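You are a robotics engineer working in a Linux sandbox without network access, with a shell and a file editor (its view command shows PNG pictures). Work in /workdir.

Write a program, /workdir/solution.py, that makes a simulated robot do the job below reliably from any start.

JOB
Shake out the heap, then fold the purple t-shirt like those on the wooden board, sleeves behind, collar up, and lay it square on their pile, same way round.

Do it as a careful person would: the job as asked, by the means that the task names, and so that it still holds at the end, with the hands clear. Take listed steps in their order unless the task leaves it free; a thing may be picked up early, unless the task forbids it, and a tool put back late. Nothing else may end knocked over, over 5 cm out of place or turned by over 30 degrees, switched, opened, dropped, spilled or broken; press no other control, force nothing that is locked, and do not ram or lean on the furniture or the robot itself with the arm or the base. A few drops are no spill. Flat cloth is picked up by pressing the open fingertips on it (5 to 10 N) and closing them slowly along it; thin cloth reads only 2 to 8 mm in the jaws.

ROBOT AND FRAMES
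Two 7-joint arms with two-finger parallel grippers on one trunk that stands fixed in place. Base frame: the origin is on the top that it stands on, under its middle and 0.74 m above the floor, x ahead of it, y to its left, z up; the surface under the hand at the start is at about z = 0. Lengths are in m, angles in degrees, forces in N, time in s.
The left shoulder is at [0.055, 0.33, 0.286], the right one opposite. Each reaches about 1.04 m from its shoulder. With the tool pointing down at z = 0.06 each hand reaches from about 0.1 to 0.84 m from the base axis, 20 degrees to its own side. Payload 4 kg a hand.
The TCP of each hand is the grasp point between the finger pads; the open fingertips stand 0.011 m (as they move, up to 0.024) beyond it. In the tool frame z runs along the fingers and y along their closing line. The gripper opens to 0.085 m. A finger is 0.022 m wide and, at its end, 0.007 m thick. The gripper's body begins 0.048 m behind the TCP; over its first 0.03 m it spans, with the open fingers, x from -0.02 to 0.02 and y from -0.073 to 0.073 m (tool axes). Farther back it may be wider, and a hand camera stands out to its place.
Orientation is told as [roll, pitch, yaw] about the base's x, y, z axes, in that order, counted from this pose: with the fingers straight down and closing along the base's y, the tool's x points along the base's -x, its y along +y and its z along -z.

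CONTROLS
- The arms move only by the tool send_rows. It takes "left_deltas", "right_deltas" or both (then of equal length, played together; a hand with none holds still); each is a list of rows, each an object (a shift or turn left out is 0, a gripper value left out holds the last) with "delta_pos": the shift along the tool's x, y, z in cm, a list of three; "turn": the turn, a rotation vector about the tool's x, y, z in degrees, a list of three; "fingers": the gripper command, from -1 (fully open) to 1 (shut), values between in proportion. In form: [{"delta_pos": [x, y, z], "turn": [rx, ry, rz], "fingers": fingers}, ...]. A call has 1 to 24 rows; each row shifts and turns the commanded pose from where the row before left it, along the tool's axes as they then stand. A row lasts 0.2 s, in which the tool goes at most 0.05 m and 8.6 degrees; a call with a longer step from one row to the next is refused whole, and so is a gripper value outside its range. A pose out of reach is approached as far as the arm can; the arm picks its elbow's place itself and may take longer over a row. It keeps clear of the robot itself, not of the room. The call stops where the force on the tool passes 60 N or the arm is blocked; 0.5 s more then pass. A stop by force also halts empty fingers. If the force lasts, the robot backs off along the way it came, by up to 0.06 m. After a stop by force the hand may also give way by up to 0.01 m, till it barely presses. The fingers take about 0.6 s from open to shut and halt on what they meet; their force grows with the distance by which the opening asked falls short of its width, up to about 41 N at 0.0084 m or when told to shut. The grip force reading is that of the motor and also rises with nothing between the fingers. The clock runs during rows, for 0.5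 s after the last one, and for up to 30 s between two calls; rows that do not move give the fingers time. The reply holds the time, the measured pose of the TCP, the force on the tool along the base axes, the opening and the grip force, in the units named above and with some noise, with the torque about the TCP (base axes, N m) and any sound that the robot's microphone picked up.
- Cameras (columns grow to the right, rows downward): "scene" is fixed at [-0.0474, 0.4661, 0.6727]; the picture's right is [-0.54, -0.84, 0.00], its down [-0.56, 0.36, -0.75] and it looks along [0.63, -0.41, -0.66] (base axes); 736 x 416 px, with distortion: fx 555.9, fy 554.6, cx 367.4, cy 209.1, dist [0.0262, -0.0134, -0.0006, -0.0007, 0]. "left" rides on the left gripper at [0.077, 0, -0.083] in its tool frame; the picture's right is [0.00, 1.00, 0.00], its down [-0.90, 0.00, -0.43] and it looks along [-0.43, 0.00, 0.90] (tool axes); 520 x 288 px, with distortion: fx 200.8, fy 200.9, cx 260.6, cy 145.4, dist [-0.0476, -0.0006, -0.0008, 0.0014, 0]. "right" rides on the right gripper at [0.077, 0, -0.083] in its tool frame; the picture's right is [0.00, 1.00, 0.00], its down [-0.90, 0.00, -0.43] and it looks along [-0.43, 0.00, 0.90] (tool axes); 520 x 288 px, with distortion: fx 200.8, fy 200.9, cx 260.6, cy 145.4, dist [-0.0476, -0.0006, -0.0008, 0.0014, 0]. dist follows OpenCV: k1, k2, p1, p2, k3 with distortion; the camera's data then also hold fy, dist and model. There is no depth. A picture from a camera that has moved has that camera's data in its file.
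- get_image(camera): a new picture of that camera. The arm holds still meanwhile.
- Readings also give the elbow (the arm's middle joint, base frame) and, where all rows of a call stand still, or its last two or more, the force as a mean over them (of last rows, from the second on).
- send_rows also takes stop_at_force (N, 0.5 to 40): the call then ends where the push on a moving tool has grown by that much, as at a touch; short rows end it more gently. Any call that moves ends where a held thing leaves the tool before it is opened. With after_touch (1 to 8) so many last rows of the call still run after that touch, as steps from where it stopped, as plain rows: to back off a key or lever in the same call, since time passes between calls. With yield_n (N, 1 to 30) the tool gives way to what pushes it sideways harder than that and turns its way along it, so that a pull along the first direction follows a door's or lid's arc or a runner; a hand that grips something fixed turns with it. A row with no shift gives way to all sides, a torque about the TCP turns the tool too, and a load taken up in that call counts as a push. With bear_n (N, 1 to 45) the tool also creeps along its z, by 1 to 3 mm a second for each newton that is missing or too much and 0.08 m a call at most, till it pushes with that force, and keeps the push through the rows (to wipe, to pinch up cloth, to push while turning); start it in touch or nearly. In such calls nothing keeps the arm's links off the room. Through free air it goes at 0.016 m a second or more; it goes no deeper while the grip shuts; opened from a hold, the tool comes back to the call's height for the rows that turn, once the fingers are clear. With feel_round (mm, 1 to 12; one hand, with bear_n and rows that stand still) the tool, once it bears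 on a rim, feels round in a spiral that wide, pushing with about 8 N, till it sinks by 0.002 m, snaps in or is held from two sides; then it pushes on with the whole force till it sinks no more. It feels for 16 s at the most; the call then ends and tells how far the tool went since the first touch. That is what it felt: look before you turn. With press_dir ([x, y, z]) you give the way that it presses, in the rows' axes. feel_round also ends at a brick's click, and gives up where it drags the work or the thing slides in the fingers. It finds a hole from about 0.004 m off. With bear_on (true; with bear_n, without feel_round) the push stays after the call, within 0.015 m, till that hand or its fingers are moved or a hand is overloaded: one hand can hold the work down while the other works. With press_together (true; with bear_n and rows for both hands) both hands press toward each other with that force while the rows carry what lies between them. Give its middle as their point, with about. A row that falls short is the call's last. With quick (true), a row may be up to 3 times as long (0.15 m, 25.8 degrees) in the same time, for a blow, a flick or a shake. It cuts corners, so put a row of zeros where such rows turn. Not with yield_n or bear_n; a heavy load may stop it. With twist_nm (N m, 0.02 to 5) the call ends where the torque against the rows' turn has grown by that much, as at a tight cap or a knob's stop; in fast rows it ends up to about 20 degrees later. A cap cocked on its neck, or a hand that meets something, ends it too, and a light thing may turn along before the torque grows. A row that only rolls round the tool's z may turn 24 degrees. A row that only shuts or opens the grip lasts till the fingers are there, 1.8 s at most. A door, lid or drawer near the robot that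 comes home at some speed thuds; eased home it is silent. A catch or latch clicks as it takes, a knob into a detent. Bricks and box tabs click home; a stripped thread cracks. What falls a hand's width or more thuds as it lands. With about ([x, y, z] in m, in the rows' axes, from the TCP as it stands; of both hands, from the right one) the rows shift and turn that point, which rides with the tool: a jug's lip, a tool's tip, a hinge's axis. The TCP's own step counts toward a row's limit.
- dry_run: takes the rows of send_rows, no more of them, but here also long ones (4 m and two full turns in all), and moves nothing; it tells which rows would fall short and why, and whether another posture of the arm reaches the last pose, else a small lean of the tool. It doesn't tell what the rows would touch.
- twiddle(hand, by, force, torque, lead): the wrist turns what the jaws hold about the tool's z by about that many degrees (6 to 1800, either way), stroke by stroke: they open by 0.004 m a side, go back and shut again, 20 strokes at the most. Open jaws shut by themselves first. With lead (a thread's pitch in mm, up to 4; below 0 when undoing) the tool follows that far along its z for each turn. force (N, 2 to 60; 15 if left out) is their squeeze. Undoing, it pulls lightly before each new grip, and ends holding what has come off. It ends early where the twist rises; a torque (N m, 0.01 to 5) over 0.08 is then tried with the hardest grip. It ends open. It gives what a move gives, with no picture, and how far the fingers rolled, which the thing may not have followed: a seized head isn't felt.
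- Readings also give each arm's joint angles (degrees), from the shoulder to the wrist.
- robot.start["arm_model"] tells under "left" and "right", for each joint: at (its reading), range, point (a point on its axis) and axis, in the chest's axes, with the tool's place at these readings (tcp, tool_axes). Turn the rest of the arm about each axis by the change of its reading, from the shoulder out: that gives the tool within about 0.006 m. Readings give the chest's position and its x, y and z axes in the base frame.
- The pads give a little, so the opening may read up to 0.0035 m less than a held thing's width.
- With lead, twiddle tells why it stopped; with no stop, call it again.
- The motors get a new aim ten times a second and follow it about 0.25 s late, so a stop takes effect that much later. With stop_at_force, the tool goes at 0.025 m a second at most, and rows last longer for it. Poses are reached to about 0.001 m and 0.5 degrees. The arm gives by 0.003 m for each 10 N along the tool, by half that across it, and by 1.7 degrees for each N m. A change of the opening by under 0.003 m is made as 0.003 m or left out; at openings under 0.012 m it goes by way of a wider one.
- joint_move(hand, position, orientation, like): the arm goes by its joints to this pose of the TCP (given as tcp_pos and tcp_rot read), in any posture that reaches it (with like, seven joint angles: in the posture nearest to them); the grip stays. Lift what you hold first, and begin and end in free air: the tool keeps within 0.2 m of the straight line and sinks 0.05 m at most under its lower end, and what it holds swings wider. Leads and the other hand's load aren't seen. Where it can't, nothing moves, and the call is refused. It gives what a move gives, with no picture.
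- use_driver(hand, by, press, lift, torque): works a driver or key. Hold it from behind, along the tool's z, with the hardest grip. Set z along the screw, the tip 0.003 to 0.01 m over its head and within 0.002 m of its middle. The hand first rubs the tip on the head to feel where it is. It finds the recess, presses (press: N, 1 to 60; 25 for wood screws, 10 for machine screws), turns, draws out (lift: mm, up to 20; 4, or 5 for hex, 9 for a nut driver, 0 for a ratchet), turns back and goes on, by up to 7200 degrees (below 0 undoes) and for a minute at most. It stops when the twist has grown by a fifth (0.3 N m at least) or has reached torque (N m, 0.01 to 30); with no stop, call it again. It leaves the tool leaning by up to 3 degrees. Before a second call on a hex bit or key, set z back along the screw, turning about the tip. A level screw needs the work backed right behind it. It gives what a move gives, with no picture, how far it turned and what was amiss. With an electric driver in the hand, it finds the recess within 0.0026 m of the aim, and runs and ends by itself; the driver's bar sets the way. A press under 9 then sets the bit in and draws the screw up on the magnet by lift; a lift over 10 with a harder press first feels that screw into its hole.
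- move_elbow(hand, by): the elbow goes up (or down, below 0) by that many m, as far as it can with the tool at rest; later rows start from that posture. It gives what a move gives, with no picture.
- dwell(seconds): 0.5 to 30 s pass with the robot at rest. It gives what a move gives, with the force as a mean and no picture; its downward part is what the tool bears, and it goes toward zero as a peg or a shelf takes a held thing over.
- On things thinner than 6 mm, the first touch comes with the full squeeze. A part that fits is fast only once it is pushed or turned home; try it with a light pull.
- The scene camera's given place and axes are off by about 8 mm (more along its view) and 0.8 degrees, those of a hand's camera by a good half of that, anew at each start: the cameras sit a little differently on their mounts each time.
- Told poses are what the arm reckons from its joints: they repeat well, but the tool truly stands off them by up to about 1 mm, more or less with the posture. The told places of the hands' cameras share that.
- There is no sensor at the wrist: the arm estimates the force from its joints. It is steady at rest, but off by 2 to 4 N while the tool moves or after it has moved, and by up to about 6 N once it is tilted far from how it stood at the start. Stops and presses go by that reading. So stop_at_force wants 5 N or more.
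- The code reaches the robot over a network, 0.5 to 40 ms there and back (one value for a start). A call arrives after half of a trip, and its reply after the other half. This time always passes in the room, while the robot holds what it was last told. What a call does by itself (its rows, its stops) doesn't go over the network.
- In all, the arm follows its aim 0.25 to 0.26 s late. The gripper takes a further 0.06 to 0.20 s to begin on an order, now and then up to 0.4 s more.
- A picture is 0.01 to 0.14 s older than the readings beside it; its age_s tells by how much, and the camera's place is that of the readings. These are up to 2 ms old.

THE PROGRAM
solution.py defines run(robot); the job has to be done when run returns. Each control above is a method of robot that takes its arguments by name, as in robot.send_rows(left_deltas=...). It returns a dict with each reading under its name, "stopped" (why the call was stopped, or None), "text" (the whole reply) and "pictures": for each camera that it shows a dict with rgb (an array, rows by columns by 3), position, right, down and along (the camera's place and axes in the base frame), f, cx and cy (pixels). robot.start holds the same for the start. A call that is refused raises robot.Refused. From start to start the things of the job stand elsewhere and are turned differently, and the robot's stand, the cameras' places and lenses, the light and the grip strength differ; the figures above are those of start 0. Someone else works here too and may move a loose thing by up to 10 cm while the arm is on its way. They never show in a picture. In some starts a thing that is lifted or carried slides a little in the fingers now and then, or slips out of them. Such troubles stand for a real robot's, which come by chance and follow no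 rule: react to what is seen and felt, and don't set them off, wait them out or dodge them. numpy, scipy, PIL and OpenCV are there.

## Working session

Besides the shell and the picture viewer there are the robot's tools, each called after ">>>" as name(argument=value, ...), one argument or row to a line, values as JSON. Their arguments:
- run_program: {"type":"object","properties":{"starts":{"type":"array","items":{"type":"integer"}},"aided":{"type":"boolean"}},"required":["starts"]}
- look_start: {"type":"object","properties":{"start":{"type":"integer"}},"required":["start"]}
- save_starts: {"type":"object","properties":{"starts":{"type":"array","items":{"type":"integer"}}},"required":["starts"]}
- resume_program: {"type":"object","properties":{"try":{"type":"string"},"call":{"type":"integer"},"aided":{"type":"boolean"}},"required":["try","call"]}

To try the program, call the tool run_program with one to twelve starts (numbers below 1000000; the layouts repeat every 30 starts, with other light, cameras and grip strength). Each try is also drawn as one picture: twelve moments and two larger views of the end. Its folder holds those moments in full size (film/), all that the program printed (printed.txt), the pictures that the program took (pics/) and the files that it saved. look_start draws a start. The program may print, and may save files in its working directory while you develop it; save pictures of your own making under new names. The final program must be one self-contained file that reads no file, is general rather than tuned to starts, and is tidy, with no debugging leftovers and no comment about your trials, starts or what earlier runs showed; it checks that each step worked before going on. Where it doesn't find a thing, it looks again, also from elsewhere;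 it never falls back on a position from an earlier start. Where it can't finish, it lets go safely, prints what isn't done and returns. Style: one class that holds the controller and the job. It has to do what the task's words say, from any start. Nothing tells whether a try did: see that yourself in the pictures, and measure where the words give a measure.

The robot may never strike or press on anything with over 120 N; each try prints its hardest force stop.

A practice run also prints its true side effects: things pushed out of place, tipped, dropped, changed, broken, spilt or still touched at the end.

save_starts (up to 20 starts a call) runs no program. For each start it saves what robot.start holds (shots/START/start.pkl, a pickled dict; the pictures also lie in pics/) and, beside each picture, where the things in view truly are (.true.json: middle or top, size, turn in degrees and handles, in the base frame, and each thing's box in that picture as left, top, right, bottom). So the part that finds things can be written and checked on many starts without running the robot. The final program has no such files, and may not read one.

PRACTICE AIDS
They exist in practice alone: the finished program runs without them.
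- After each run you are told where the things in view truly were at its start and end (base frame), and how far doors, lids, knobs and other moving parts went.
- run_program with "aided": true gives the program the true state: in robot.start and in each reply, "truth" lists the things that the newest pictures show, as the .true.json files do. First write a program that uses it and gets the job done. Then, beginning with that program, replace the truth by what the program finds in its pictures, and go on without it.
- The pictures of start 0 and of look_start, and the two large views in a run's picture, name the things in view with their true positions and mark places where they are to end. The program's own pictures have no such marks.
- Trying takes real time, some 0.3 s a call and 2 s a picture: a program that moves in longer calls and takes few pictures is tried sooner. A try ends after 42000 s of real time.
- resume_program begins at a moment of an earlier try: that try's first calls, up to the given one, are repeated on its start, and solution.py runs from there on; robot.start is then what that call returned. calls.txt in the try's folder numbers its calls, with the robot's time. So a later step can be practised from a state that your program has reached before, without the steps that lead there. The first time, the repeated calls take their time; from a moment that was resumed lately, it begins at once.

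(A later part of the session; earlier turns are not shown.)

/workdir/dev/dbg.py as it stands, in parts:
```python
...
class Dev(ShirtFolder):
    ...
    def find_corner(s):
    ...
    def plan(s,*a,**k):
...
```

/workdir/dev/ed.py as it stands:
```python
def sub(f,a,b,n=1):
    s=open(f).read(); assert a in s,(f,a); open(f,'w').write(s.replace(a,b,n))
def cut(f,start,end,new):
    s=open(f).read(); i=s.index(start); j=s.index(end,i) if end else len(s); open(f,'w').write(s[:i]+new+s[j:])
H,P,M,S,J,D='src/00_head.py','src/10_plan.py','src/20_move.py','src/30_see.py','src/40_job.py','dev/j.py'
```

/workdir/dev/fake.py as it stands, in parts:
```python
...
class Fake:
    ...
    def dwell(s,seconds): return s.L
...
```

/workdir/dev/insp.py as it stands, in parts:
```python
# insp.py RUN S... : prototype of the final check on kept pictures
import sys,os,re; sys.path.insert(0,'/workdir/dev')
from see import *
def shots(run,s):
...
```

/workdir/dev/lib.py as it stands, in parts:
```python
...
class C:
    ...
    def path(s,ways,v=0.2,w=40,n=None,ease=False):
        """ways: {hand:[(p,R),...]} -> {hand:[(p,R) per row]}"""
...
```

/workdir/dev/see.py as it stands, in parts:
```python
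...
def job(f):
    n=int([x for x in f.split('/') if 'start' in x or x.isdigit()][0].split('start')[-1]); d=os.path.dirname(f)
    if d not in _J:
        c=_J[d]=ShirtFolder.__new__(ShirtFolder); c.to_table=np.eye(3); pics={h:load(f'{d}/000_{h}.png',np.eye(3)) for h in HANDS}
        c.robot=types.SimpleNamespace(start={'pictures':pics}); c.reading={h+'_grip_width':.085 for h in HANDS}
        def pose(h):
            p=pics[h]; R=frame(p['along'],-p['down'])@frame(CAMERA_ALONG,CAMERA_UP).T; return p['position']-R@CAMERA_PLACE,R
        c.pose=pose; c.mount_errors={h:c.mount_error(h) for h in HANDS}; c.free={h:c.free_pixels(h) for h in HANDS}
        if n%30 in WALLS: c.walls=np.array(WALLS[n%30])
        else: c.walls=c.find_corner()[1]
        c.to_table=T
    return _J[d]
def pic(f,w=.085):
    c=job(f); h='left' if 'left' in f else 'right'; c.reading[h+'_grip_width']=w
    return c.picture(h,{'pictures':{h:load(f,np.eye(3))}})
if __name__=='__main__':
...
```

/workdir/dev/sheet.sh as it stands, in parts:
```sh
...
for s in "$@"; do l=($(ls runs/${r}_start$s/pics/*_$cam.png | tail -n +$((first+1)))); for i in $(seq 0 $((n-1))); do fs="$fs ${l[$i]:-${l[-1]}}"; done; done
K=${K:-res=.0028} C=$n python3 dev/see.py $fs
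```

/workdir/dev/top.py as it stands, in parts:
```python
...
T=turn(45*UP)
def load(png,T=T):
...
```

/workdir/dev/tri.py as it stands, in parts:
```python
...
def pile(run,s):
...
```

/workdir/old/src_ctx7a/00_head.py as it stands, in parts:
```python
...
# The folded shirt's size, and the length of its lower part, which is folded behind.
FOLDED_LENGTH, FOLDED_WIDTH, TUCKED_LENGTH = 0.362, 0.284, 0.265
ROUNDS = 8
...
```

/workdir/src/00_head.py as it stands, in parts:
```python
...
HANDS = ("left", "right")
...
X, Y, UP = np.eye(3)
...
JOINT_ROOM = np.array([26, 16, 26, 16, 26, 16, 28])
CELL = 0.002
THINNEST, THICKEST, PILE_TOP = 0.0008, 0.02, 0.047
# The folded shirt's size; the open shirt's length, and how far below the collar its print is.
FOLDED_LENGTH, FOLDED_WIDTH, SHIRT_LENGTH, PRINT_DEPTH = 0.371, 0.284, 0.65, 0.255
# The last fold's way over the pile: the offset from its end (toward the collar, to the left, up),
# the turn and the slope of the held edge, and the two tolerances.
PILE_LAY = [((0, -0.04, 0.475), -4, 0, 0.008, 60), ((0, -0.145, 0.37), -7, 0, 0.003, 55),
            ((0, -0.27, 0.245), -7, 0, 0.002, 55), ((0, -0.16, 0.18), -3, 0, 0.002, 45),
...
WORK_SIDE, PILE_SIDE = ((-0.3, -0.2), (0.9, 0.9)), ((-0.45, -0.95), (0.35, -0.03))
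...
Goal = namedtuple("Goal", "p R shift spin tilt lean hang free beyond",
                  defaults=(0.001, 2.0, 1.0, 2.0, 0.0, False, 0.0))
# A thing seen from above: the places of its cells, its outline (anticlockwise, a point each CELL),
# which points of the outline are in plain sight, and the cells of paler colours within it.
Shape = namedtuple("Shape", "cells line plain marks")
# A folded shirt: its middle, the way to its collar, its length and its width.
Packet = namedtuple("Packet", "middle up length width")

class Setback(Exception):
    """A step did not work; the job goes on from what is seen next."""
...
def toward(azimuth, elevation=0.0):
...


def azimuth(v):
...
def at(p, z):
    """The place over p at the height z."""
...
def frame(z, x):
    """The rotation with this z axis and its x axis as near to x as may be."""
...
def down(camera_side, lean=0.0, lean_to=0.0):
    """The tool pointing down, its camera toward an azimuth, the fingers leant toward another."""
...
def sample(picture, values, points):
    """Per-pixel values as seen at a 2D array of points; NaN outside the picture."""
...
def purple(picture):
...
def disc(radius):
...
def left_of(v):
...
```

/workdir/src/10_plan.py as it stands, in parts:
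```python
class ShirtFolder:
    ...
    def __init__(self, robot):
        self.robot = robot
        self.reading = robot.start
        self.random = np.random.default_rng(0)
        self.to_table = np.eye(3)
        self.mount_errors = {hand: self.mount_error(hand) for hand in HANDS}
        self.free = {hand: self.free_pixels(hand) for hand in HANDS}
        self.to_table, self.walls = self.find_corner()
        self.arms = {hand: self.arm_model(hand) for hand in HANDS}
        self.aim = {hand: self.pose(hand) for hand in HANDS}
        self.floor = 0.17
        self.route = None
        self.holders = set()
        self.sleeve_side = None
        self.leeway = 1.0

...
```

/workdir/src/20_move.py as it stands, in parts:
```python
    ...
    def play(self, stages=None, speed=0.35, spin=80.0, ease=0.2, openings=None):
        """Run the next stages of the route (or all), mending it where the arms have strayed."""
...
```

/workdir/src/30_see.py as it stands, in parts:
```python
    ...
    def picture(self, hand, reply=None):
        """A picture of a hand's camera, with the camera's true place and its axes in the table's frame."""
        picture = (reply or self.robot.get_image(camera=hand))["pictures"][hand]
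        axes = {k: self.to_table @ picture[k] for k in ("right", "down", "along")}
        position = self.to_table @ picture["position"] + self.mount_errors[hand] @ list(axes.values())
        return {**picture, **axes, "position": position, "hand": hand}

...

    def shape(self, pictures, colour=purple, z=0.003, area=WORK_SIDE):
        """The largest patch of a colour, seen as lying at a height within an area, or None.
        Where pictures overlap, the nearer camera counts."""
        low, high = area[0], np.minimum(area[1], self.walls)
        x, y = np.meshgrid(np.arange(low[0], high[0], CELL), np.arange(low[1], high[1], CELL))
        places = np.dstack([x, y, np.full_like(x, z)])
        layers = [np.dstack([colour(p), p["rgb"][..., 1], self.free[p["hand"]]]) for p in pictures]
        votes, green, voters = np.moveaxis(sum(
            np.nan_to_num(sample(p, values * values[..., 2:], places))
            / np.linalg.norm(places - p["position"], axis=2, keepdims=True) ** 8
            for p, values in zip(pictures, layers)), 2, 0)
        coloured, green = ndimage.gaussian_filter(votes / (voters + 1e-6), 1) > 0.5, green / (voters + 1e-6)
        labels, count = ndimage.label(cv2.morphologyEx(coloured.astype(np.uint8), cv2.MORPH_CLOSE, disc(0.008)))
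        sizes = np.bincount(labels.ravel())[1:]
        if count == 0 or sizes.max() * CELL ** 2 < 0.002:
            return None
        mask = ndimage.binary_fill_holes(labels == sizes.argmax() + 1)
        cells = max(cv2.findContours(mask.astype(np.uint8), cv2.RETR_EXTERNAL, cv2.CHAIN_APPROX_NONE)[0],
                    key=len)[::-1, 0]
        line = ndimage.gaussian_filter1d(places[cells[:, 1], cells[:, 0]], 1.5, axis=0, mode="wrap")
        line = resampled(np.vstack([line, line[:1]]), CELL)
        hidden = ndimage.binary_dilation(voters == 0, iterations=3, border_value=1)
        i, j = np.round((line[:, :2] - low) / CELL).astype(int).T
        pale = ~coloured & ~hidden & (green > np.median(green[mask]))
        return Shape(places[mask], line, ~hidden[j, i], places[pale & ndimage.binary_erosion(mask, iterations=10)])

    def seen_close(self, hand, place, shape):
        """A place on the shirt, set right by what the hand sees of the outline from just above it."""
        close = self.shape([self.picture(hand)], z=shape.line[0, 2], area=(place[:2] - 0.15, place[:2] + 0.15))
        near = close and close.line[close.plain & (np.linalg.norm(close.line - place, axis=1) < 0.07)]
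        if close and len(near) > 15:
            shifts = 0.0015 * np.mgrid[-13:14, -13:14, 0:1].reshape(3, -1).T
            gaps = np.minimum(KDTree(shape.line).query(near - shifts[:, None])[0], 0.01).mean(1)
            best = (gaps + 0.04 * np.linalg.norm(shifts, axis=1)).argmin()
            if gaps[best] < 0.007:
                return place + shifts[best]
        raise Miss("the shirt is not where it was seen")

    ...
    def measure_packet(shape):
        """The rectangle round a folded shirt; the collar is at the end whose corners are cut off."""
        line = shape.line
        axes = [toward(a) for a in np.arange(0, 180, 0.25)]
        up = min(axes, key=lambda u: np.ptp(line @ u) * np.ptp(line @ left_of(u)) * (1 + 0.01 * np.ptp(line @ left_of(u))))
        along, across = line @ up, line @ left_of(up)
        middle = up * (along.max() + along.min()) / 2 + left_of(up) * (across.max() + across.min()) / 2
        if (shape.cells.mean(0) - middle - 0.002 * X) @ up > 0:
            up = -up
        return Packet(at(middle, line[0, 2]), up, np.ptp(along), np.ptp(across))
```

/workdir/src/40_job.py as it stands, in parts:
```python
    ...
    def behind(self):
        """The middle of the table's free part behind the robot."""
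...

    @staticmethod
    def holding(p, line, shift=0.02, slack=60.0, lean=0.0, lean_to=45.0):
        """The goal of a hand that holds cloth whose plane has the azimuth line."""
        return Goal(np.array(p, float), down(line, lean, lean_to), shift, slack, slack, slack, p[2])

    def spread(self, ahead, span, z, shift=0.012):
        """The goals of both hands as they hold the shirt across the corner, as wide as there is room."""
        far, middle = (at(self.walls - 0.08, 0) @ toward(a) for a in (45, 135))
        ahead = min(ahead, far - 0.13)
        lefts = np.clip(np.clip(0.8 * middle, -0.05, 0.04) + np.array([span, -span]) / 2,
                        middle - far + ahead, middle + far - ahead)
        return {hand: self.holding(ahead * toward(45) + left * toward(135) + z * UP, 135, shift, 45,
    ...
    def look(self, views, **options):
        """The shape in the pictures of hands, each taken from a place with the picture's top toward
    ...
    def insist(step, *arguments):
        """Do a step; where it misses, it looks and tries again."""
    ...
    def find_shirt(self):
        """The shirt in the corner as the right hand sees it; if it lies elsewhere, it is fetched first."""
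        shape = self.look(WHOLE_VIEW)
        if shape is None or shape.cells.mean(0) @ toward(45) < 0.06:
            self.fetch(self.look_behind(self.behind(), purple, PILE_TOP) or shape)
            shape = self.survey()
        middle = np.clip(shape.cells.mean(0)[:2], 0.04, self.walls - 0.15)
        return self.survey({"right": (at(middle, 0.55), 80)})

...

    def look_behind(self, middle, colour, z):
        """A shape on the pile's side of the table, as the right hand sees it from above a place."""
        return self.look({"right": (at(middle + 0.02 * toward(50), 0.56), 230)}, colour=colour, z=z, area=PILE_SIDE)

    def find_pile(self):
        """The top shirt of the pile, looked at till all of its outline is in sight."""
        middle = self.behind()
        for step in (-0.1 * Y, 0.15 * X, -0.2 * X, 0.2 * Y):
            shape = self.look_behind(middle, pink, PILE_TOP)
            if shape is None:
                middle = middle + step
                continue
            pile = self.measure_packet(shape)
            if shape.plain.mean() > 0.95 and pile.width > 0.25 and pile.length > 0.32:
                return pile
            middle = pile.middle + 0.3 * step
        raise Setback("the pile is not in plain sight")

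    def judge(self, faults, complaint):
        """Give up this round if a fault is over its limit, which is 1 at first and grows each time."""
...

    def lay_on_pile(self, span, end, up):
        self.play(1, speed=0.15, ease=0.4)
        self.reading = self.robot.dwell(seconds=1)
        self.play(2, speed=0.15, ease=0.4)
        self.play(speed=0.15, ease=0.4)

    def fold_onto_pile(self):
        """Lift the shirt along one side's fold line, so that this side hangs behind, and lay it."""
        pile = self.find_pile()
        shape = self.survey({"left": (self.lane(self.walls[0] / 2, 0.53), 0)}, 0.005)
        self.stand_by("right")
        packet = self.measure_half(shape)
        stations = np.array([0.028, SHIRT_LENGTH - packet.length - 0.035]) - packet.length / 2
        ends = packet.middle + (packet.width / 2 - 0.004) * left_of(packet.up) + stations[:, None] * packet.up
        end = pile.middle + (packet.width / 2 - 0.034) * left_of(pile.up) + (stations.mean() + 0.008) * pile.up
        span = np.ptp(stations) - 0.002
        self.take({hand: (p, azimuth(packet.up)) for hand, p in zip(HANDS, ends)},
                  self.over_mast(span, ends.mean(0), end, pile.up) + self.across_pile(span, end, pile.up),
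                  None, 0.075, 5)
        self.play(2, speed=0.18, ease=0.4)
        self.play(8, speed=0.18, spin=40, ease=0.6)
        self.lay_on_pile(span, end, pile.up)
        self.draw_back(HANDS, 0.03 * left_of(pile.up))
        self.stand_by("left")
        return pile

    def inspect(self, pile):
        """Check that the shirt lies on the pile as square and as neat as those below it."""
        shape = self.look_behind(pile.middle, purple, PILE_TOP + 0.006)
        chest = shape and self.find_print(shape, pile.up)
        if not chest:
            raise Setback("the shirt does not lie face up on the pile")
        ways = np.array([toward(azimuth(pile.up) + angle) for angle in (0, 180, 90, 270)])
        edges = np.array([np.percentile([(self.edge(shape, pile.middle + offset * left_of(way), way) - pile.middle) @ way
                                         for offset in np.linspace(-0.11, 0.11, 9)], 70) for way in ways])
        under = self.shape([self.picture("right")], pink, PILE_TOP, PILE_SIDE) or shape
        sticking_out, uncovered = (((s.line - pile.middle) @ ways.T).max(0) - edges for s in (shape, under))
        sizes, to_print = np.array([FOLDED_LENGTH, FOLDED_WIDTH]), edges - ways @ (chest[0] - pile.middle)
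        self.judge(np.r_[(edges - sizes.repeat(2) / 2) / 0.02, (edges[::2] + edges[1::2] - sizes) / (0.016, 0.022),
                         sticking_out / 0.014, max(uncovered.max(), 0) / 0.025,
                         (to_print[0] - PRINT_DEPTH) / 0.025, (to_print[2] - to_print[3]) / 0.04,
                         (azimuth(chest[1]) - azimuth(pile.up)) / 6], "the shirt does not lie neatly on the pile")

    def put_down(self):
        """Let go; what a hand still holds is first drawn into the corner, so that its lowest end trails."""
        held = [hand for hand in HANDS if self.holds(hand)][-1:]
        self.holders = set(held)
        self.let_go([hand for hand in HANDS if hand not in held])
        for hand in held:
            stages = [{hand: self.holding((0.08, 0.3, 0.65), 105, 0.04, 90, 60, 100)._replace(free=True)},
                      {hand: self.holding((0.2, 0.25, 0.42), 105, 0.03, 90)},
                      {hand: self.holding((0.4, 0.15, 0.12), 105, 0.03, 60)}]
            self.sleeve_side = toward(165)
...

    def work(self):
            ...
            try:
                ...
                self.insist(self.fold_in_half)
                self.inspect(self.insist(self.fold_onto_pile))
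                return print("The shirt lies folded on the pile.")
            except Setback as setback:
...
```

View /workdir/pics/t.png

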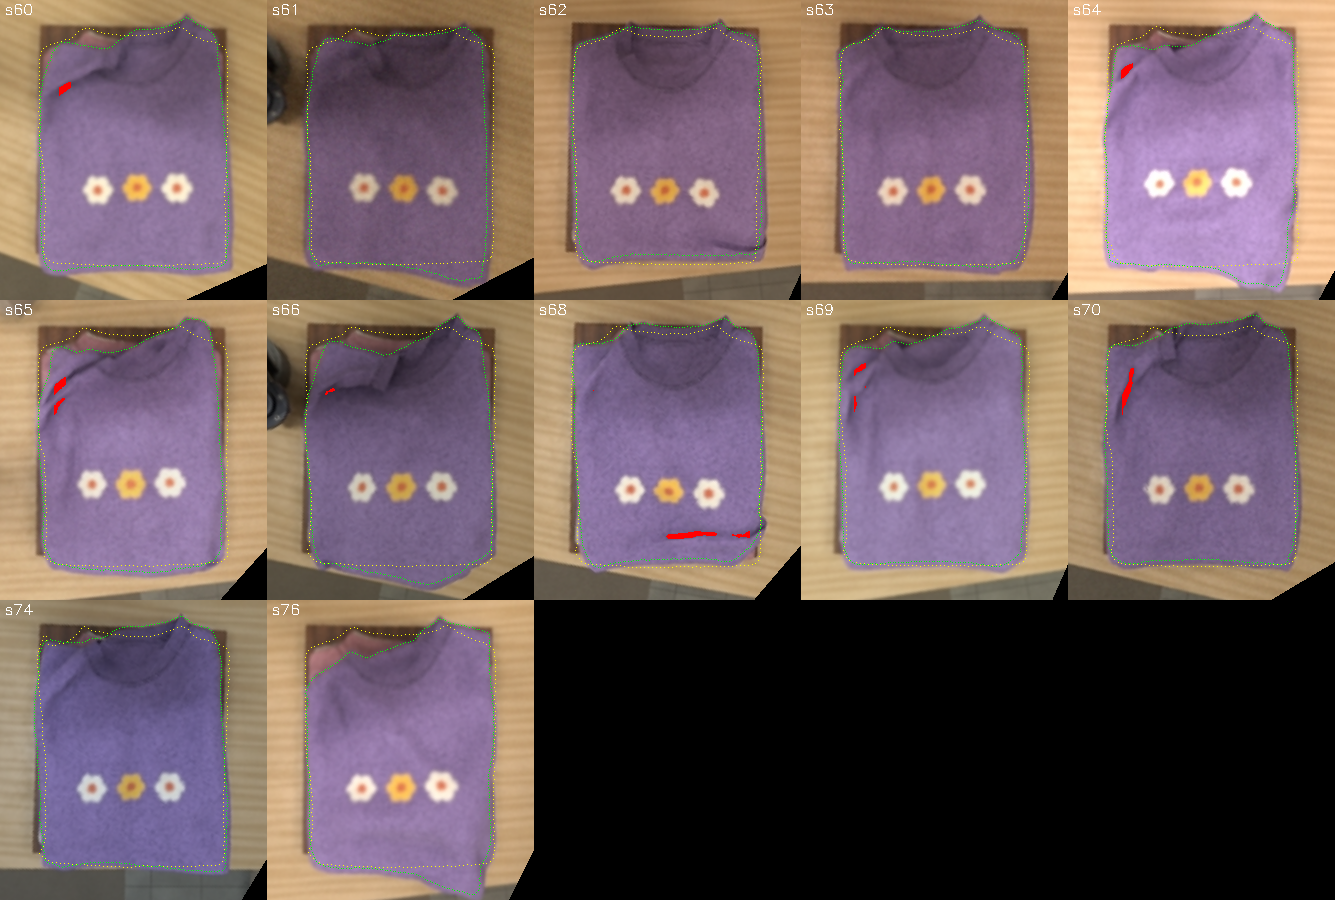

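```bash
cd /workdir && cat > /tmp/p.py <<'E'
exec(open('dev/ed.py').read())
sub(H,'= 0.371, 0.284','= 0.362, 0.284')
cut(H,'PILE_LAY = [','ROUNDS','''PILE_LAY = [((0.018, -0.04, 0.475), -3, -1.5, 0.008, 60), ((0.018, -0.145, 0.37), -6, -1.5, 0.003, 55),
            ((0.018, -0.27, 0.245), -6, -1.5, 0.002, 55), ((0.009, -0.16, 0.18), -2.5, -1, 0.002, 45),
            ((0.004, -0.06, 0.1), 0, 0, 0.002, 30), ((0, 0, 0.02), 0, 0, 0.0015, 20)]
''')
sub(H,'''# which points of the outline are in plain sight, and the cells of paler colours within it.
Shape = namedtuple("Shape", "cells line plain marks")
# A folded shirt: its middle, the way to its collar, its length and its width.
Packet = namedtuple("Packet", "middle up length width")''','''# which points of the outline are in plain sight, and the cells of paler colours and of dark creases.
Shape = namedtuple("Shape", "cells line plain marks creases")
# A folded shirt: its middle, the way to its collar, its length, its width and its outline.
Packet = namedtuple("Packet", "middle up length width line", defaults=(None,))''')
sub(S,'''    def shape(self, pictures, colour=purple, z=0.003, area=WORK_SIDE):
        """The largest patch of a colour, seen as lying at a height within an area, or None.
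        Where pictures overlap, the nearer camera counts."""''','''    def shape(self, pictures, colour=purple, z=0.003, area=WORK_SIDE, slope=(0, 0)):
        """The largest patch of a colour within an area, or None. It is seen as lying in the plane that has
        the height z at the origin and this slope. Where pictures overlap, the nearer camera counts."""''')
sub(S,'places = np.dstack([x, y, np.full_like(x, z)])','places = np.dstack([x, y, z + slope[0] * x + slope[1] * y])')
cut(S,'        return Shape(places[mask], line','\n    def seen_close','''        dark = cv2.morphologyEx(np.log(ndimage.gaussian_filter(green, 1.1) + 5), cv2.MORPH_BLACKHAT, disc(0.01))
        inside = ndimage.binary_erosion(mask, iterations=10)
        bare = inside & ~ndimage.binary_dilation(pale & inside, iterations=8)
        return Shape(places[mask], line, ~hidden[j, i], places[pale & inside], places[bare & (dark > 0.14)])
''')
sub(S,'return Packet(at(middle, line[0, 2]), up, np.ptp(along), np.ptp(across))','return Packet(at(middle, PILE_TOP), up, np.ptp(along), np.ptp(across), line)')
sub(J,'''    def look_behind(self, middle, colour, z):
        """A shape on the pile's side of the table, as the right hand sees it from above a place."""
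        return self.look({"right": (at(middle + 0.02 * toward(50), 0.56), 230)}, colour=colour, z=z, area=PILE_SIDE)
''','''    def look_behind(self, middle, **options):
        """A shape on the pile's side of the table, as the right hand sees it from above a place."""
        return self.look({"right": (at(middle + 0.02 * toward(50), 0.56), 230)}, area=PILE_SIDE, **options)
''')
sub(J,'self.look_behind(self.behind(), purple, PILE_TOP)','self.look_behind(self.behind(), z=PILE_TOP + 0.02)')
sub(J,'self.look_behind(middle, pink, PILE_TOP)','self.look_behind(middle, colour=pink, z=PILE_TOP - 0.012)')
cut(J,'    def lay_on_pile','    def fold_onto_pile','')
sub(J,'''        self.lay_on_pile(span, end, pile.up)
''','''        self.play(1, speed=0.15, ease=0.4)
        self.reading = self.robot.dwell(seconds=1)
        self.play(2, speed=0.15, ease=0.4)
        self.play(speed=0.15, ease=0.4)
''')
cut(J,'    def inspect','    def put_down','''    def pat(self, pile):
        """Press the bulging folds at the packet's lower corners flat with the open fingertips."""
        R = down(azimuth(pile.up) + 180)
        with suppress(Setback):
            for along, across in ((-0.15, 0.085), (-0.07, -0.09), (-0.15, -0.085)):
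                spot = pile.middle + along * pile.up + across * left_of(pile.up)
                self.plan([{"right": Goal(spot + rise * UP, R, 0.002, 15, 1, 20, 0.0, first)}
                           for rise, first in ((0.1, across > 0), (0.06, False), (0.003, False), (0.09, False))])
                self.play(2, openings={"right": 0.06})
                self.play(1, speed=0.08)
                self.play()

    def inspect(self, pile):
        """Check that the shirt lies on the pile as square and as neat as the one below it."""
        wedge = -0.055 * pile.up
        shape = self.look_behind(pile.middle, z=PILE_TOP + 0.014 - wedge @ pile.middle, slope=wedge)
        chest = shape and self.find_print(shape, pile.up)
        if not chest:
            raise Setback("the shirt does not lie face up on the pile")
        excess = self.reaches(shape.line, pile) - self.reaches(pile.line, pile)
        edges, sides = excess[:, -1], np.median(excess, 1)
        along, across = ((shape.creases - chest[0]) @ frame(UP, pile.up)).T[:2]
        creased = np.count_nonzero((along < 0.13) | (abs(across) > 0.1)) * CELL ** 2
        off_middle = (chest[0] - pile.middle) @ left_of(pile.up) - (sides[2] - sides[3]) / 2
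        self.judge(np.r_[edges / 0.022, (edges[::2] + edges[1::2] - (0.006, 0)) / (0.017, 0.022),
                         np.abs(excess.T - sides).max(0) / 0.015, off_middle / 0.02,
                         np.sqrt(creased) / 0.014, (azimuth(chest[1]) - azimuth(pile.up)) / 6],
                   "the shirt does not lie neatly on the pile")

''')
sub(S,'''    @staticmethod
    def find_print''','''    @staticmethod
    def reaches(line, packet):
        """How far an outline reaches toward each side of a packet: in strips along that side, and in all."""
        ways = [toward(azimuth(packet.up) + angle) for angle in (0, 180, 90, 270)]
        strips = [(offset, 0.012) for offset in np.linspace(-0.11, 0.11, 12)] + [(0, np.inf)]
        spokes = line - packet.middle
        return np.array([[np.max(spokes @ way, where=abs(spokes @ left_of(way) - offset) < half, initial=0)
                          for offset, half in strips] for way in ways])

    @staticmethod
    def find_print''')
sub(J,'''                self.inspect(self.insist(self.fold_onto_pile))
''','''                pile = self.insist(self.fold_onto_pile)
                self.pat(pile)
                self.inspect(pile)
''')
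E
python3 /tmp/p.py
cat > dev/fin.py <<'E'
# fin.py RUN S... : final packets (ST=look|pat) in the pile's frame, with the program's own check -> pics/t.png
import sys,os,re; sys.path.insert(0,'/workdir/dev')
from see import *
from insp import shots
np.set_printoptions(precision=1,suppress=True,linewidth=200)
run=sys.argv[1]; ims=[]; res=float(os.environ.get('RES',.0015)); n=int(os.environ.get('C',5))
for s in sys.argv[2:]:
    for pf,f in shots(run,s):
        c=job(f); pile=c.measure_packet(c.shape([pic(pf)],pink,PILE_TOP-.012,PILE_SIDE)); p=pic(f); F=frame(UP,pile.up); got={}
        c.look_behind=lambda m,**k:got.setdefault('sh',c.shape([p],area=PILE_SIDE,**k)); c.judge=lambda fl,t:got.update(f=fl)
        try: c.inspect(pile)
        except Setback as e: print(s,e); got['f']=np.ones(13)*9
        sh=got['sh']; fl=got['f']
        a,b=np.meshgrid(np.arange(.2,-.2,-res),np.arange(.22,-.23,-res))
        im=np.nan_to_num(sample(p,p['rgb'],pile.middle+a[...,None]*F[:,1]+b[...,None]*F[:,0]+(.014-.055*b)[...,None]*UP)).astype(np.uint8).copy()
        px=lambda q:(int((.2-(q-pile.middle)@F[:,1])/res),int((.22-(q-pile.middle)@F[:,0])/res))
        for q in pile.line[::3]: cv2.circle(im,px(q),0,(255,255,0))
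        if sh:
            ex=1e3*(c.reaches(sh.line,pile)-c.reaches(pile.line,pile)); I=lambda v:' '.join('%3d'%round(x) for x in v); md=np.median(ex,1)
            print('s%-3s %.0fx%.0f'%(s,pile.length*1e3,pile.width*1e3),'max TBLR',I(ex[:,-1]),'| med',I(md),'| size',I(ex[::2,-1]+ex[1::2,-1]),'| uneven',I(abs(ex.T-md).max(0)),'| mid,crease,ang',fl[-3:],'worst %.2f@%d'%(abs(fl).max(),abs(fl).argmax()))
            if os.environ.get('CR'):
                for q in sh.creases: cv2.circle(im,px(q),0,(255,0,0))
        cv2.putText(im,'s%s %.2f'%(s,abs(fl).max()),(4,14),0,.5,(255,255,255)); ims.append(im)
ims+=[ims[0]*0]*(-len(ims)%min(n,len(ims)))
Image.fromarray(np.vstack([np.hstack(ims[i:i+n]) for i in range(0,len(ims),n)])).save('/workdir/pics/t.png')
E
ST=pat python3 dev/fin.py 025 60 61 62 63 64 65 66 68 69 70 74 76; echo; CR=1 python3 dev/fin.py 023 33 36 37 38 39 41 42 43 45 47 48 49
```

```text
s60  358x283 max TBLR  14   7  -1   1 | med   8   4   0   1 | size  21   1 | uneven  34   6   6  11 | mid,crease,ang [-0.3  1.2  0.2] worst 2.27@6
s61  354x282 max TBLR   3  22  -1 -10 | med  -2   5   0 -10 | size  25 -11 | uneven  18  21   8   5 | mid,crease,ang [-0.5  0.  -0.5] worst 1.40@7
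s62  355x282 max TBLR   7  -5   2   1 | med   7 -13   2   3 | size   2   3 | uneven  11  13   3   7 | mid,crease,ang [ 0.3  0.8 -0.3] worst 0.86@7
s63  358x284 max TBLR  11   2   0   0 | med   7   0  -1   2 | size  13   0 | uneven   7   6   3  10 | mid,crease,ang [0.2 0.  0.2] worst 0.65@9
s64  361x292 max TBLR  16  29  -1  -4 | med   0   3  -3  -4 | size  45  -5 | uneven  29  30   5   5 | mid,crease,ang [0.1 0.7 0.1] worst 2.30@4
s65  361x285 max TBLR  12   8   0  -8 | med  -6   6   1  -9 | size  19  -8 | uneven  32   4  13   8 | mid,crease,ang [-0.2  1.4  0.2] worst 2.15@6
s66  359x286 max TBLR  15  26   0  -5 | med  -6  15   0  -5 | size  41  -4 | uneven  26  14  13  10 | mid,crease,ang [-0.3  0.8  0.2] worst 2.06@4
s68  363x289 max TBLR  11   0  -3  -2 | med  10  -9  -3  -1 | size  11  -5 | uneven  27  13   4   5 | mid,crease,ang [-0.2  1.9 -0.5] worst 1.94@11
s69  358x285 max TBLR  14   1   1  -6 | med   8  -3   5  -6 | size  15  -4 | uneven  34   5   7   6 | mid,crease,ang [-0.1  1.1  0.4] worst 2.27@6
s70  360x289 max TBLR  17  -2   1   0 | med  16  -6   4   0 | size  15   1 | uneven  32   6   6  11 | mid,crease,ang [0.  1.6 0.1] worst 2.15@6
s74  361x289 max TBLR  15   7   4  -4 | med  14   3   8  -4 | size  22   0 | uneven  34   9   8  10 | mid,crease,ang [-0.2  0.1  0.2] worst 2.27@6
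s76  363x286 max TBLR  10  40  -1  -2 | med  -7  10  -1  -4 | size  50  -4 | uneven  30  34   8   4 | mid,crease,ang [-0.3  0.   0.3] worst 2.59@4

s33  360x285 max TBLR  -5  16  22 -10 | med  -5   5  22 -10 | size  11  12 | uneven   8  15   9   3 | mid,crease,ang [-0.2  0.   0. ] worst 1.02@7
s36  355x282 max TBLR  -8  25   3 -12 | med  -9   7   2 -12 | size  17 -10 | uneven  12  20   2   2 | mid,crease,ang [-0.   0.  -0.7] worst 1.30@7
s37  358x284 max TBLR   9  -7   6   5 | med   9  -9   4  -2 | size   1  11 | uneven   7   6   8   8 | mid,crease,ang [-0.   0.   0.4] worst 0.56@8
s38  357x284 max TBLR  -3   7   0  14 | med  -6  -8  -3   2 | size   4  13 | uneven   8  16   5  11 | mid,crease,ang [ 0.3  0.  -0. ] worst 1.05@7
s39  362x289 max TBLR  -3   3  17   4 | med  -7  -6  21   3 | size  -1  21 | uneven  10   8   4  10 | mid,crease,ang [ 0.5  0.  -0. ] worst 0.96@5
s39  362x288 max TBLR  -2   5  -2   4 | med  -5  -4  -1   4 | size   3   2 | uneven   6  10   2   4 | mid,crease,ang [ 0.2  0.  -0.1] worst 0.64@7
s41  357x285 max TBLR   4 -15  13 -11 | med   2 -18  13 -10 | size -11   2 | uneven  26   5   4   3 | mid,crease,ang [-0.   0.   0.2] worst 1.74@6
s41  357x285 max TBLR  13  -1  -3 -10 | med   6  -9  -4  -9 | size  12 -12 | uneven  19   9   2   4 | mid,crease,ang [-0.4  0.   0.3] worst 1.23@6
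s42  361x286 max TBLR  -7  24   2  -1 | med  -8  11  -1  -1 | size  18   1 | uneven  15  15  10   6 | mid,crease,ang [ 0.2  0.  -0.4] worst 1.10@1
s43  358x285 max TBLR   1  -3   4   7 | med  -1  -3  -2   3 | size  -3  11 | uneven  10   4   5   9 | mid,crease,ang [ 0.3  0.  -0.3] worst 0.69@6
s45  357x284 max TBLR  -5  14  11  -2 | med  -8   4  12  -4 | size   9  10 | uneven   6  13   7   2 | mid,crease,ang [-0.4  0.   0.2] worst 0.86@7
s47  362x289 max TBLR   0 -11   7  -4 | med   0 -13   7  -4 | size -11   3 | uneven   6   6   3   3 | mid,crease,ang [-0.2  2.2 -0.1] worst 2.19@11
s48  356x283 max TBLR  -9  29  16  -3 | med -10  13  16  -4 | size  21  13 | uneven   5  19   6   5 | mid,crease,ang [-0.   0.  -0.7] worst 1.34@1
s49  362x289 max TBLR  -5  13   0   1 | med  -5  -3   0   1 | size   8   1 | uneven   7  19   5   4 | mid,crease,ang [ 0.2  0.5 -0.3] worst 1.26@7
```

View /workdir/pics/t.png

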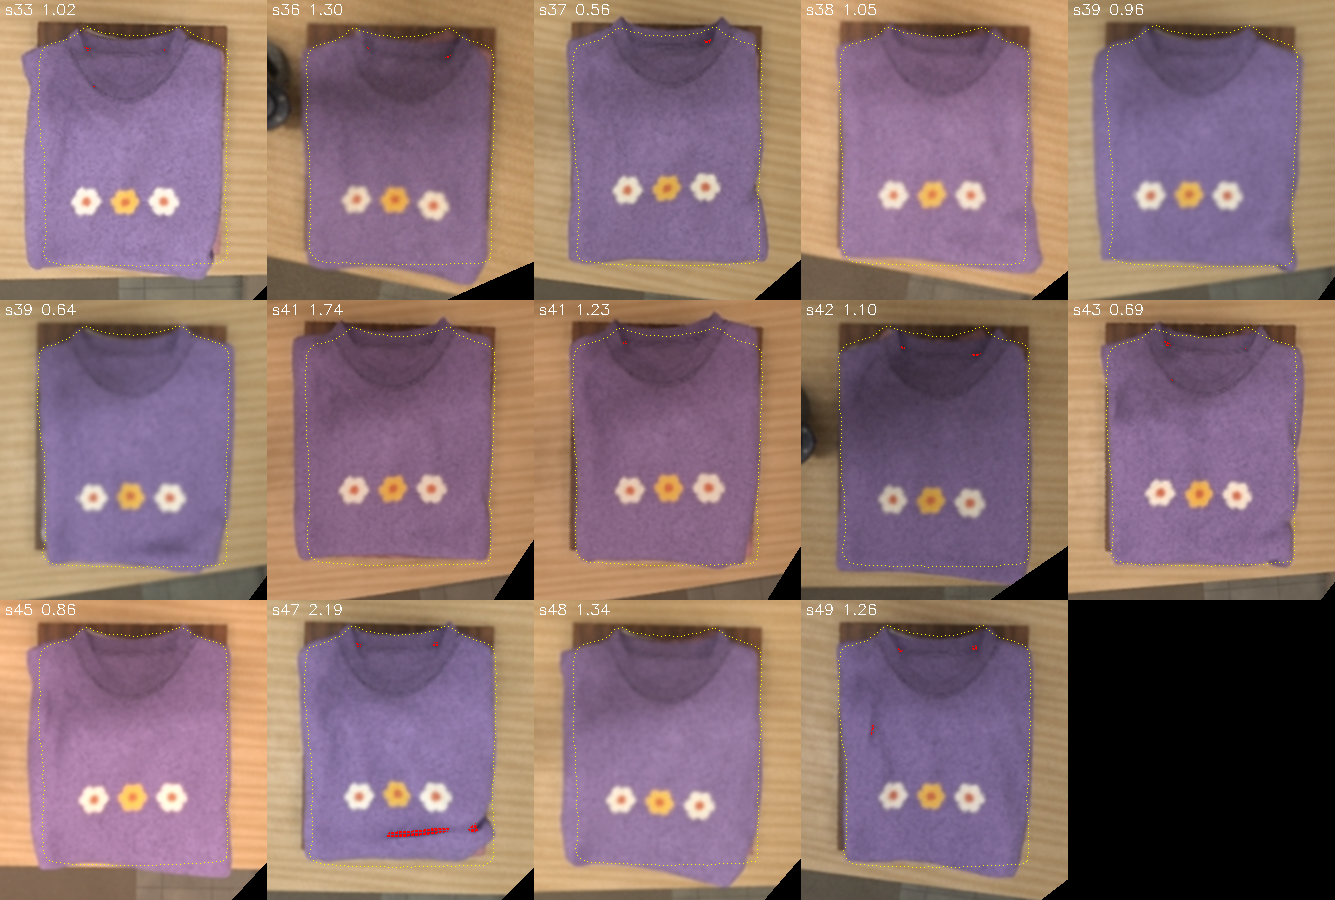

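```bash
cd /workdir && cat > /tmp/c.py <<'E'
import sys; sys.path.insert(0,'dev')
from see import *
from insp import shots
np.set_printoptions(precision=2,suppress=True,linewidth=200)
for run,ss in (('023',(33,36,37,38,39,41,42,43,45,47,48,49)),('025',(60,61,62,63,64,65,66,68,69,70,74,76))):
  for s in ss:
    pf,f=shots(run,str(s))[0]; c=job(f); pp=pic(pf); pile=c.measure_packet(c.shape([pp],pink,PILE_TOP-.012,PILE_SIDE)); p=pic(f); F=frame(UP,pile.up)
    def col(p,u,v,z=0):
        a,b=np.meshgrid(np.linspace(*v,30),np.linspace(*u,30)); rgb=cv2.GaussianBlur(p['rgb'].astype(np.float32),(0,0),.8)+4
        x=sample(p,rgb,pile.middle+a[...,None]*F[:,1]+b[...,None]*F[:,0]+z*UP).reshape(-1,3); return np.c_[x[:,2]/x[:,0],x[:,2]/x[:,1]]
    q=lambda x,k:np.nanpercentile(x,k,0)
    print(s,'purple',q(col(p,(-.02,.06),(-.1,.1)),50),'collar lo',q(col(p,(.1,.15),(-.06,.06)),5),'pink',q(col(pp,(-.1,.1),(-.1,.1)),50),'hi',q(col(pp,(-.16,.14),(-.12,.12)),97),'lo',q(col(pp,(-.16,.14),(-.12,.12)),3),'table',q(col(pp,(.22,.26),(-.1,.1),-.047),50))
E
python3 /tmp/c.py
```

```text
33 purple [1.12 1.35] collar lo [1.07 1.32] pink [0.73 1.02] hi [0.74 1.03] lo [0.69 0.99] table [0.6  0.72]
36 purple [1.01 1.29] collar lo [0.95 1.23] pink [0.65 0.96] hi [0.67 0.98] lo [0.61 0.93] table [0.53 0.68]
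37 purple [1.1  1.34] collar lo [1.05 1.27] pink [0.72 1.  ] hi [0.73 1.  ] lo [0.67 0.97] table [0.57 0.69]
38 purple [1.02 1.3 ] collar lo [0.98 1.28] pink [0.68 0.99] hi [0.68 0.99] lo [0.65 0.97] table [0.53 0.69]
39 purple [1.18 1.38] collar lo [1.13 1.34] pink [0.76 1.03] hi [0.77 1.04] lo [0.72 1.01] table [0.61 0.72]
41 purple [0.98 1.31] collar lo [0.93 1.27] pink [0.64 0.98] hi [0.64 0.99] lo [0.59 0.95] table [0.51 0.68]
42 purple [1.11 1.36] collar lo [1.04 1.3 ] pink [0.71 1.01] hi [0.73 1.03] lo [0.66 0.98] table [0.57 0.71]
43 purple [1.08 1.36] collar lo [1.02 1.3 ] pink [0.69 1.01] hi [0.7  1.02] lo [0.64 0.98] table [0.55 0.7 ]
45 purple [0.98 1.31] collar lo [0.93 1.27] pink [0.64 0.98] hi [0.65 0.99] lo [0.59 0.96] table [0.51 0.69]
47 purple [1.18 1.39] collar lo [1.14 1.36] pink [0.77 1.04] hi [0.78 1.05] lo [0.72 1.02] table [0.62 0.73]
48 purple [1.06 1.31] collar lo [1.01 1.27] pink [0.7  0.99] hi [0.7 1. ] lo [0.65 0.96] table [0.55 0.69]
49 purple [1.2  1.42] collar lo [1.14 1.37] pink [0.77 1.06] hi [0.78 1.07] lo [0.72 1.03] table [0.6  0.73]
60 purple [1.1  1.32] collar lo [1.04 1.27] pink [0.71 0.98] hi [0.72 0.99] lo [0.66 0.96] table [0.57 0.69]
61 purple [0.98 1.27] collar lo [0.93 1.21] pink [0.65 0.96] hi [0.67 0.97] lo [0.6  0.93] table [0.53 0.67]
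62 purple [1.01 1.29] collar lo [0.96 1.25] pink [0.66 0.97] hi [0.66 0.97] lo [0.6  0.94] table [0.52 0.67]
63 purple [1.03 1.32] collar lo [0.98 1.28] pink [0.67 0.99] hi [0.68 1.  ] lo [0.62 0.96] table [0.54 0.69]
64 purple [1.11 1.37] collar lo [1.07 1.36] pink [0.73 1.04] hi [0.75 1.05] lo [0.69 1.02] table [0.6  0.75]
65 purple [1.12 1.35] collar lo [0.93 1.21] pink [0.73 1.02] hi [0.75 1.03] lo [0.68 1.  ] table [0.6  0.73]
66 purple [1.14 1.36] collar lo [0.92 1.19] pink [0.74 1.01] hi [0.75 1.02] lo [0.69 0.98] table [0.6  0.71]
68 purple [1.17 1.39] collar lo [1.12 1.35] pink [0.76 1.04] hi [0.76 1.05] lo [0.71 1.02] table [0.59 0.72]
69 purple [1.14 1.33] collar lo [1.1  1.31] pink [0.75 1.01] hi [0.76 1.01] lo [0.71 0.98] table [0.61 0.71]
70 purple [1.14 1.37] collar lo [1.08 1.32] pink [0.73 1.02] hi [0.74 1.03] lo [0.68 0.99] table [0.58 0.71]
74 purple [1.34 1.5 ] collar lo [1.3  1.46] pink [0.87 1.12] hi [0.88 1.13] lo [0.81 1.1 ] table [0.7  0.79]
76 purple [1.12 1.37] collar lo [0.92 1.22] pink [0.73 1.02] hi [0.74 1.03] lo [0.69 1.  ] table [0.59 0.72]
```

```bash
cd /workdir && cat > /tmp/p.py <<'E'
exec(open('dev/ed.py').read())
sub(P,'''        self.to_table = np.eye(3)
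''','''        self.to_table, self.gains = np.eye(3), dict.fromkeys(HANDS, 1.0)
''')
sub(P,'''        self.to_table, self.walls = self.find_corner()
''','''        self.to_table, self.walls = self.find_corner()
        self.gains = {hand: self.white_balance(hand) for hand in HANDS}
''')
sub(S,'''        return {**picture, **axes, "position": position, "hand": hand}''','''        return {**picture, **axes, "position": position, "hand": hand, "rgb": picture["rgb"] * self.gains[hand]}''')
sub(S,'''    def shape(self''','''    def white_balance(self, hand):
        """The gains that take a camera's colour cast away, from how it sees the table's wood."""
        picture = self.picture(hand, self.robot.start)
        x, y = np.meshgrid(*(np.linspace(0, wall - 0.02, 80) for wall in self.walls))
        bare = self.free[hand] & ~ndimage.binary_dilation(purple(picture), iterations=4)
        wood = sample(picture, np.where(bare[..., None], picture["rgb"] + 1.0, np.nan), np.dstack([x, y, 0 * x]))
        return np.nan_to_num(WOOD / np.nanmedian(wood / wood[..., 1:2], (0, 1)), nan=1.0).clip(0.75, 1.3)

    def shape(self''')
sub(H,'CELL = 0.002\n','CELL = 0.002\nWOOD = np.array([1.26, 1.0, 0.68])\n')
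sub('dev/see.py',"c.to_table=np.eye(3);","c.to_table=np.eye(3); c.gains=dict.fromkeys(HANDS,1.);")
sub('dev/see.py',"        c.to_table=T\n","        c.to_table=T; c.gains={h:c.white_balance(h) for h in HANDS}\n")
sub('dev/see.py',"    return c.picture(h,{'pictures':{h:load(f,np.eye(3))}})","    p=c.picture(h,{'pictures':{h:load(f,np.eye(3))}}); p['rgb']=p['rgb'].clip(0,255); return p")
E
python3 /tmp/p.py; sed -i "s/print(s,'purple'/print(s,c.gains['left'],c.gains['right'],'purple'/" /tmp/c.py; python3 /tmp/c.py; cat dev/top.py | head -20
```

```text
33 [1.05 1.   0.96] [1.03 1.   0.96] purple [1.05 1.29] collar lo [1.   1.27] pink [0.69 0.98] hi [0.69 0.98] lo [0.64 0.95] table [0.56 0.7 ]
36 [1.04 1.   0.96] [0.99 1.   1.01] purple [1.03 1.31] collar lo [0.97 1.24] pink [0.67 0.97] hi [0.68 0.98] lo [0.62 0.94] table [0.54 0.68]
37 [1.03 1.   0.99] [1.03 1.   0.99] purple [1.06 1.32] collar lo [1.   1.26] pink [0.69 0.98] hi [0.69 0.99] lo [0.64 0.96] table [0.54 0.68]
38 [1.02 1.   0.97] [0.97 1.   0.99] purple [1.04 1.29] collar lo [1.   1.27] pink [0.69 0.98] hi [0.7  0.99] lo [0.66 0.96] table [0.54 0.68]
39 [1.04 1.   0.95] [1.06 1.   0.95] purple [1.07 1.32] collar lo [1.02 1.28] pink [0.69 0.99] hi [0.7  0.99] lo [0.65 0.97] table [0.55 0.69]
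41 [0.99 1.   0.99] [0.93 1.   1.  ] purple [1.05 1.31] collar lo [1.   1.27] pink [0.69 0.98] hi [0.69 0.99] lo [0.63 0.95] table [0.55 0.68]
42 [1.   1.   0.97] [1.01 1.   0.98] purple [1.08 1.34] collar lo [1.01 1.27] pink [0.68 0.99] hi [0.7  1.01] lo [0.64 0.96] table [0.55 0.69]
43 [1.01 1.   0.96] [0.99 1.   0.97] purple [1.06 1.32] collar lo [1.   1.26] pink [0.68 0.98] hi [0.69 0.99] lo [0.63 0.95] table [0.54 0.68]
45 [1.   1.   0.98] [0.93 1.   1.  ] purple [1.05 1.3 ] collar lo [1.   1.27] pink [0.69 0.98] hi [0.7  0.99] lo [0.64 0.96] table [0.55 0.68]
47 [1.05 1.   0.95] [1.06 1.   0.93] purple [1.04 1.3 ] collar lo [1.   1.27] pink [0.68 0.98] hi [0.69 0.98] lo [0.64 0.95] table [0.54 0.68]
48 [1.04 1.   0.96] [1.01 1.   0.99] purple [1.04 1.3 ] collar lo [0.99 1.26] pink [0.68 0.98] hi [0.69 0.99] lo [0.63 0.95] table [0.54 0.68]
49 [1.09 1.   0.9 ] [1.04 1.   0.93] purple [1.07 1.32] collar lo [1.02 1.27] pink [0.69 0.99] hi [0.69 0.99] lo [0.64 0.96] table [0.54 0.68]
60 [1.01 1.   1.  ] [1.04 1.   1.  ] purple [1.05 1.31] collar lo [1.   1.26] pink [0.68 0.98] hi [0.69 0.98] lo [0.64 0.95] table [0.55 0.69]
61 [0.93 1.   1.  ] [0.98 1.   1.03] purple [1.03 1.3 ] collar lo [0.97 1.24] pink [0.68 0.98] hi [0.7 1. ] lo [0.63 0.95] table [0.55 0.69]
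62 [1.06 1.   0.95] [0.96 1.   1.03] purple [1.07 1.33] collar lo [1.02 1.29] pink [0.7 1. ] hi [0.71 1.  ] lo [0.64 0.97] table [0.55 0.69]
63 [0.99 1.   0.98] [0.97 1.   1.  ] purple [1.06 1.32] collar lo [1.01 1.28] pink [0.69 0.98] hi [0.7  0.99] lo [0.64 0.96] table [0.56 0.69]
64 [1.   1.   0.93] [1.   1.   0.93] purple [1.04 1.28] collar lo [1.01 1.28] pink [0.69 0.97] hi [0.7  0.98] lo [0.64 0.95] table [0.56 0.7 ]
65 [1.04 1.   0.92] [1.03 1.   0.95] purple [1.04 1.28] collar lo [0.89 1.19] pink [0.67 0.97] hi [0.69 0.98] lo [0.63 0.95] table [0.56 0.7 ]
66 [1.04 1.   0.97] [1.06 1.   0.97] purple [1.05 1.32] collar lo [0.85 1.16] pink [0.68 0.98] hi [0.69 0.99] lo [0.63 0.96] table [0.55 0.69]
68 [1.03 1.   0.94] [1.04 1.   0.95] purple [1.08 1.33] collar lo [1.03 1.28] pink [0.7  0.99] hi [0.7 1. ] lo [0.66 0.97] table [0.55 0.69]
69 [1.04 1.   0.98] [1.07 1.   0.96] purple [1.03 1.28] collar lo [0.99 1.27] pink [0.68 0.97] hi [0.69 0.98] lo [0.64 0.95] table [0.55 0.69]
70 [1.02 1.   0.97] [1.02 1.   0.97] purple [1.09 1.33] collar lo [1.03 1.28] pink [0.7  0.99] hi [0.71 1.  ] lo [0.65 0.96] table [0.55 0.69]
74 [1.1  1.   0.88] [1.11 1.   0.87] purple [1.06 1.31] collar lo [1.03 1.28] pink [0.69 0.98] hi [0.69 0.99] lo [0.64 0.96] table [0.55 0.69]
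76 [1.04 1.   0.93] [1.03 1.   0.95] purple [1.04 1.3 ] collar lo [0.87 1.17] pink [0.68 0.97] hi [0.68 0.98] lo [0.64 0.95] table [0.54 0.68]
import sys,json,numpy as np,cv2
from PIL import Image
g={}; exec(open('/workdir/src/00_head.py').read(),g); globals().update(g)
T=turn(45*UP)
def load(png,T=T):
    d=json.load(open(png[:-4]+'.json')); d={k:(np.array(v) if isinstance(v,list) else v) for k,v in d.items()}
    d['rgb']=np.array(Image.open(png).convert('RGB'))
    for k in ('position','right','down','along'): d[k]=T@d[k]
    return d
def top(c,z=.004,x=(-.15,.56),y=(-.2,.6),res=.0015,grid=True):
    xs=np.arange(x[0],x[1],res); ys=np.arange(y[1],y[0],-res); A,B=np.meshgrid(xs,ys)
    uv=project(c,np.stack([A,B,A*0+z],-1)).astype(np.float32)
    im=cv2.remap(c['rgb'],uv[...,0],uv[...,1],cv2.INTER_CUBIC)
    if grid:
        for a in np.arange(-1,1,.1):
            i=int(round((a-x[0])/res)); j=int(round((y[1]-a)/res))
            if 0<=i<im.shape[1]: im[::3,i]=(0,255,255); cv2.putText(im,'%.1f'%a,(i+2,12),0,.4,(255,255,0))
            if 0<=j<im.shape[0]: im[j,::3]=(0,255,255); cv2.putText(im,'%.1f'%a,(2,j-2),0,.4,(255,255,0))
    return im
if __name__=='__main__':
```

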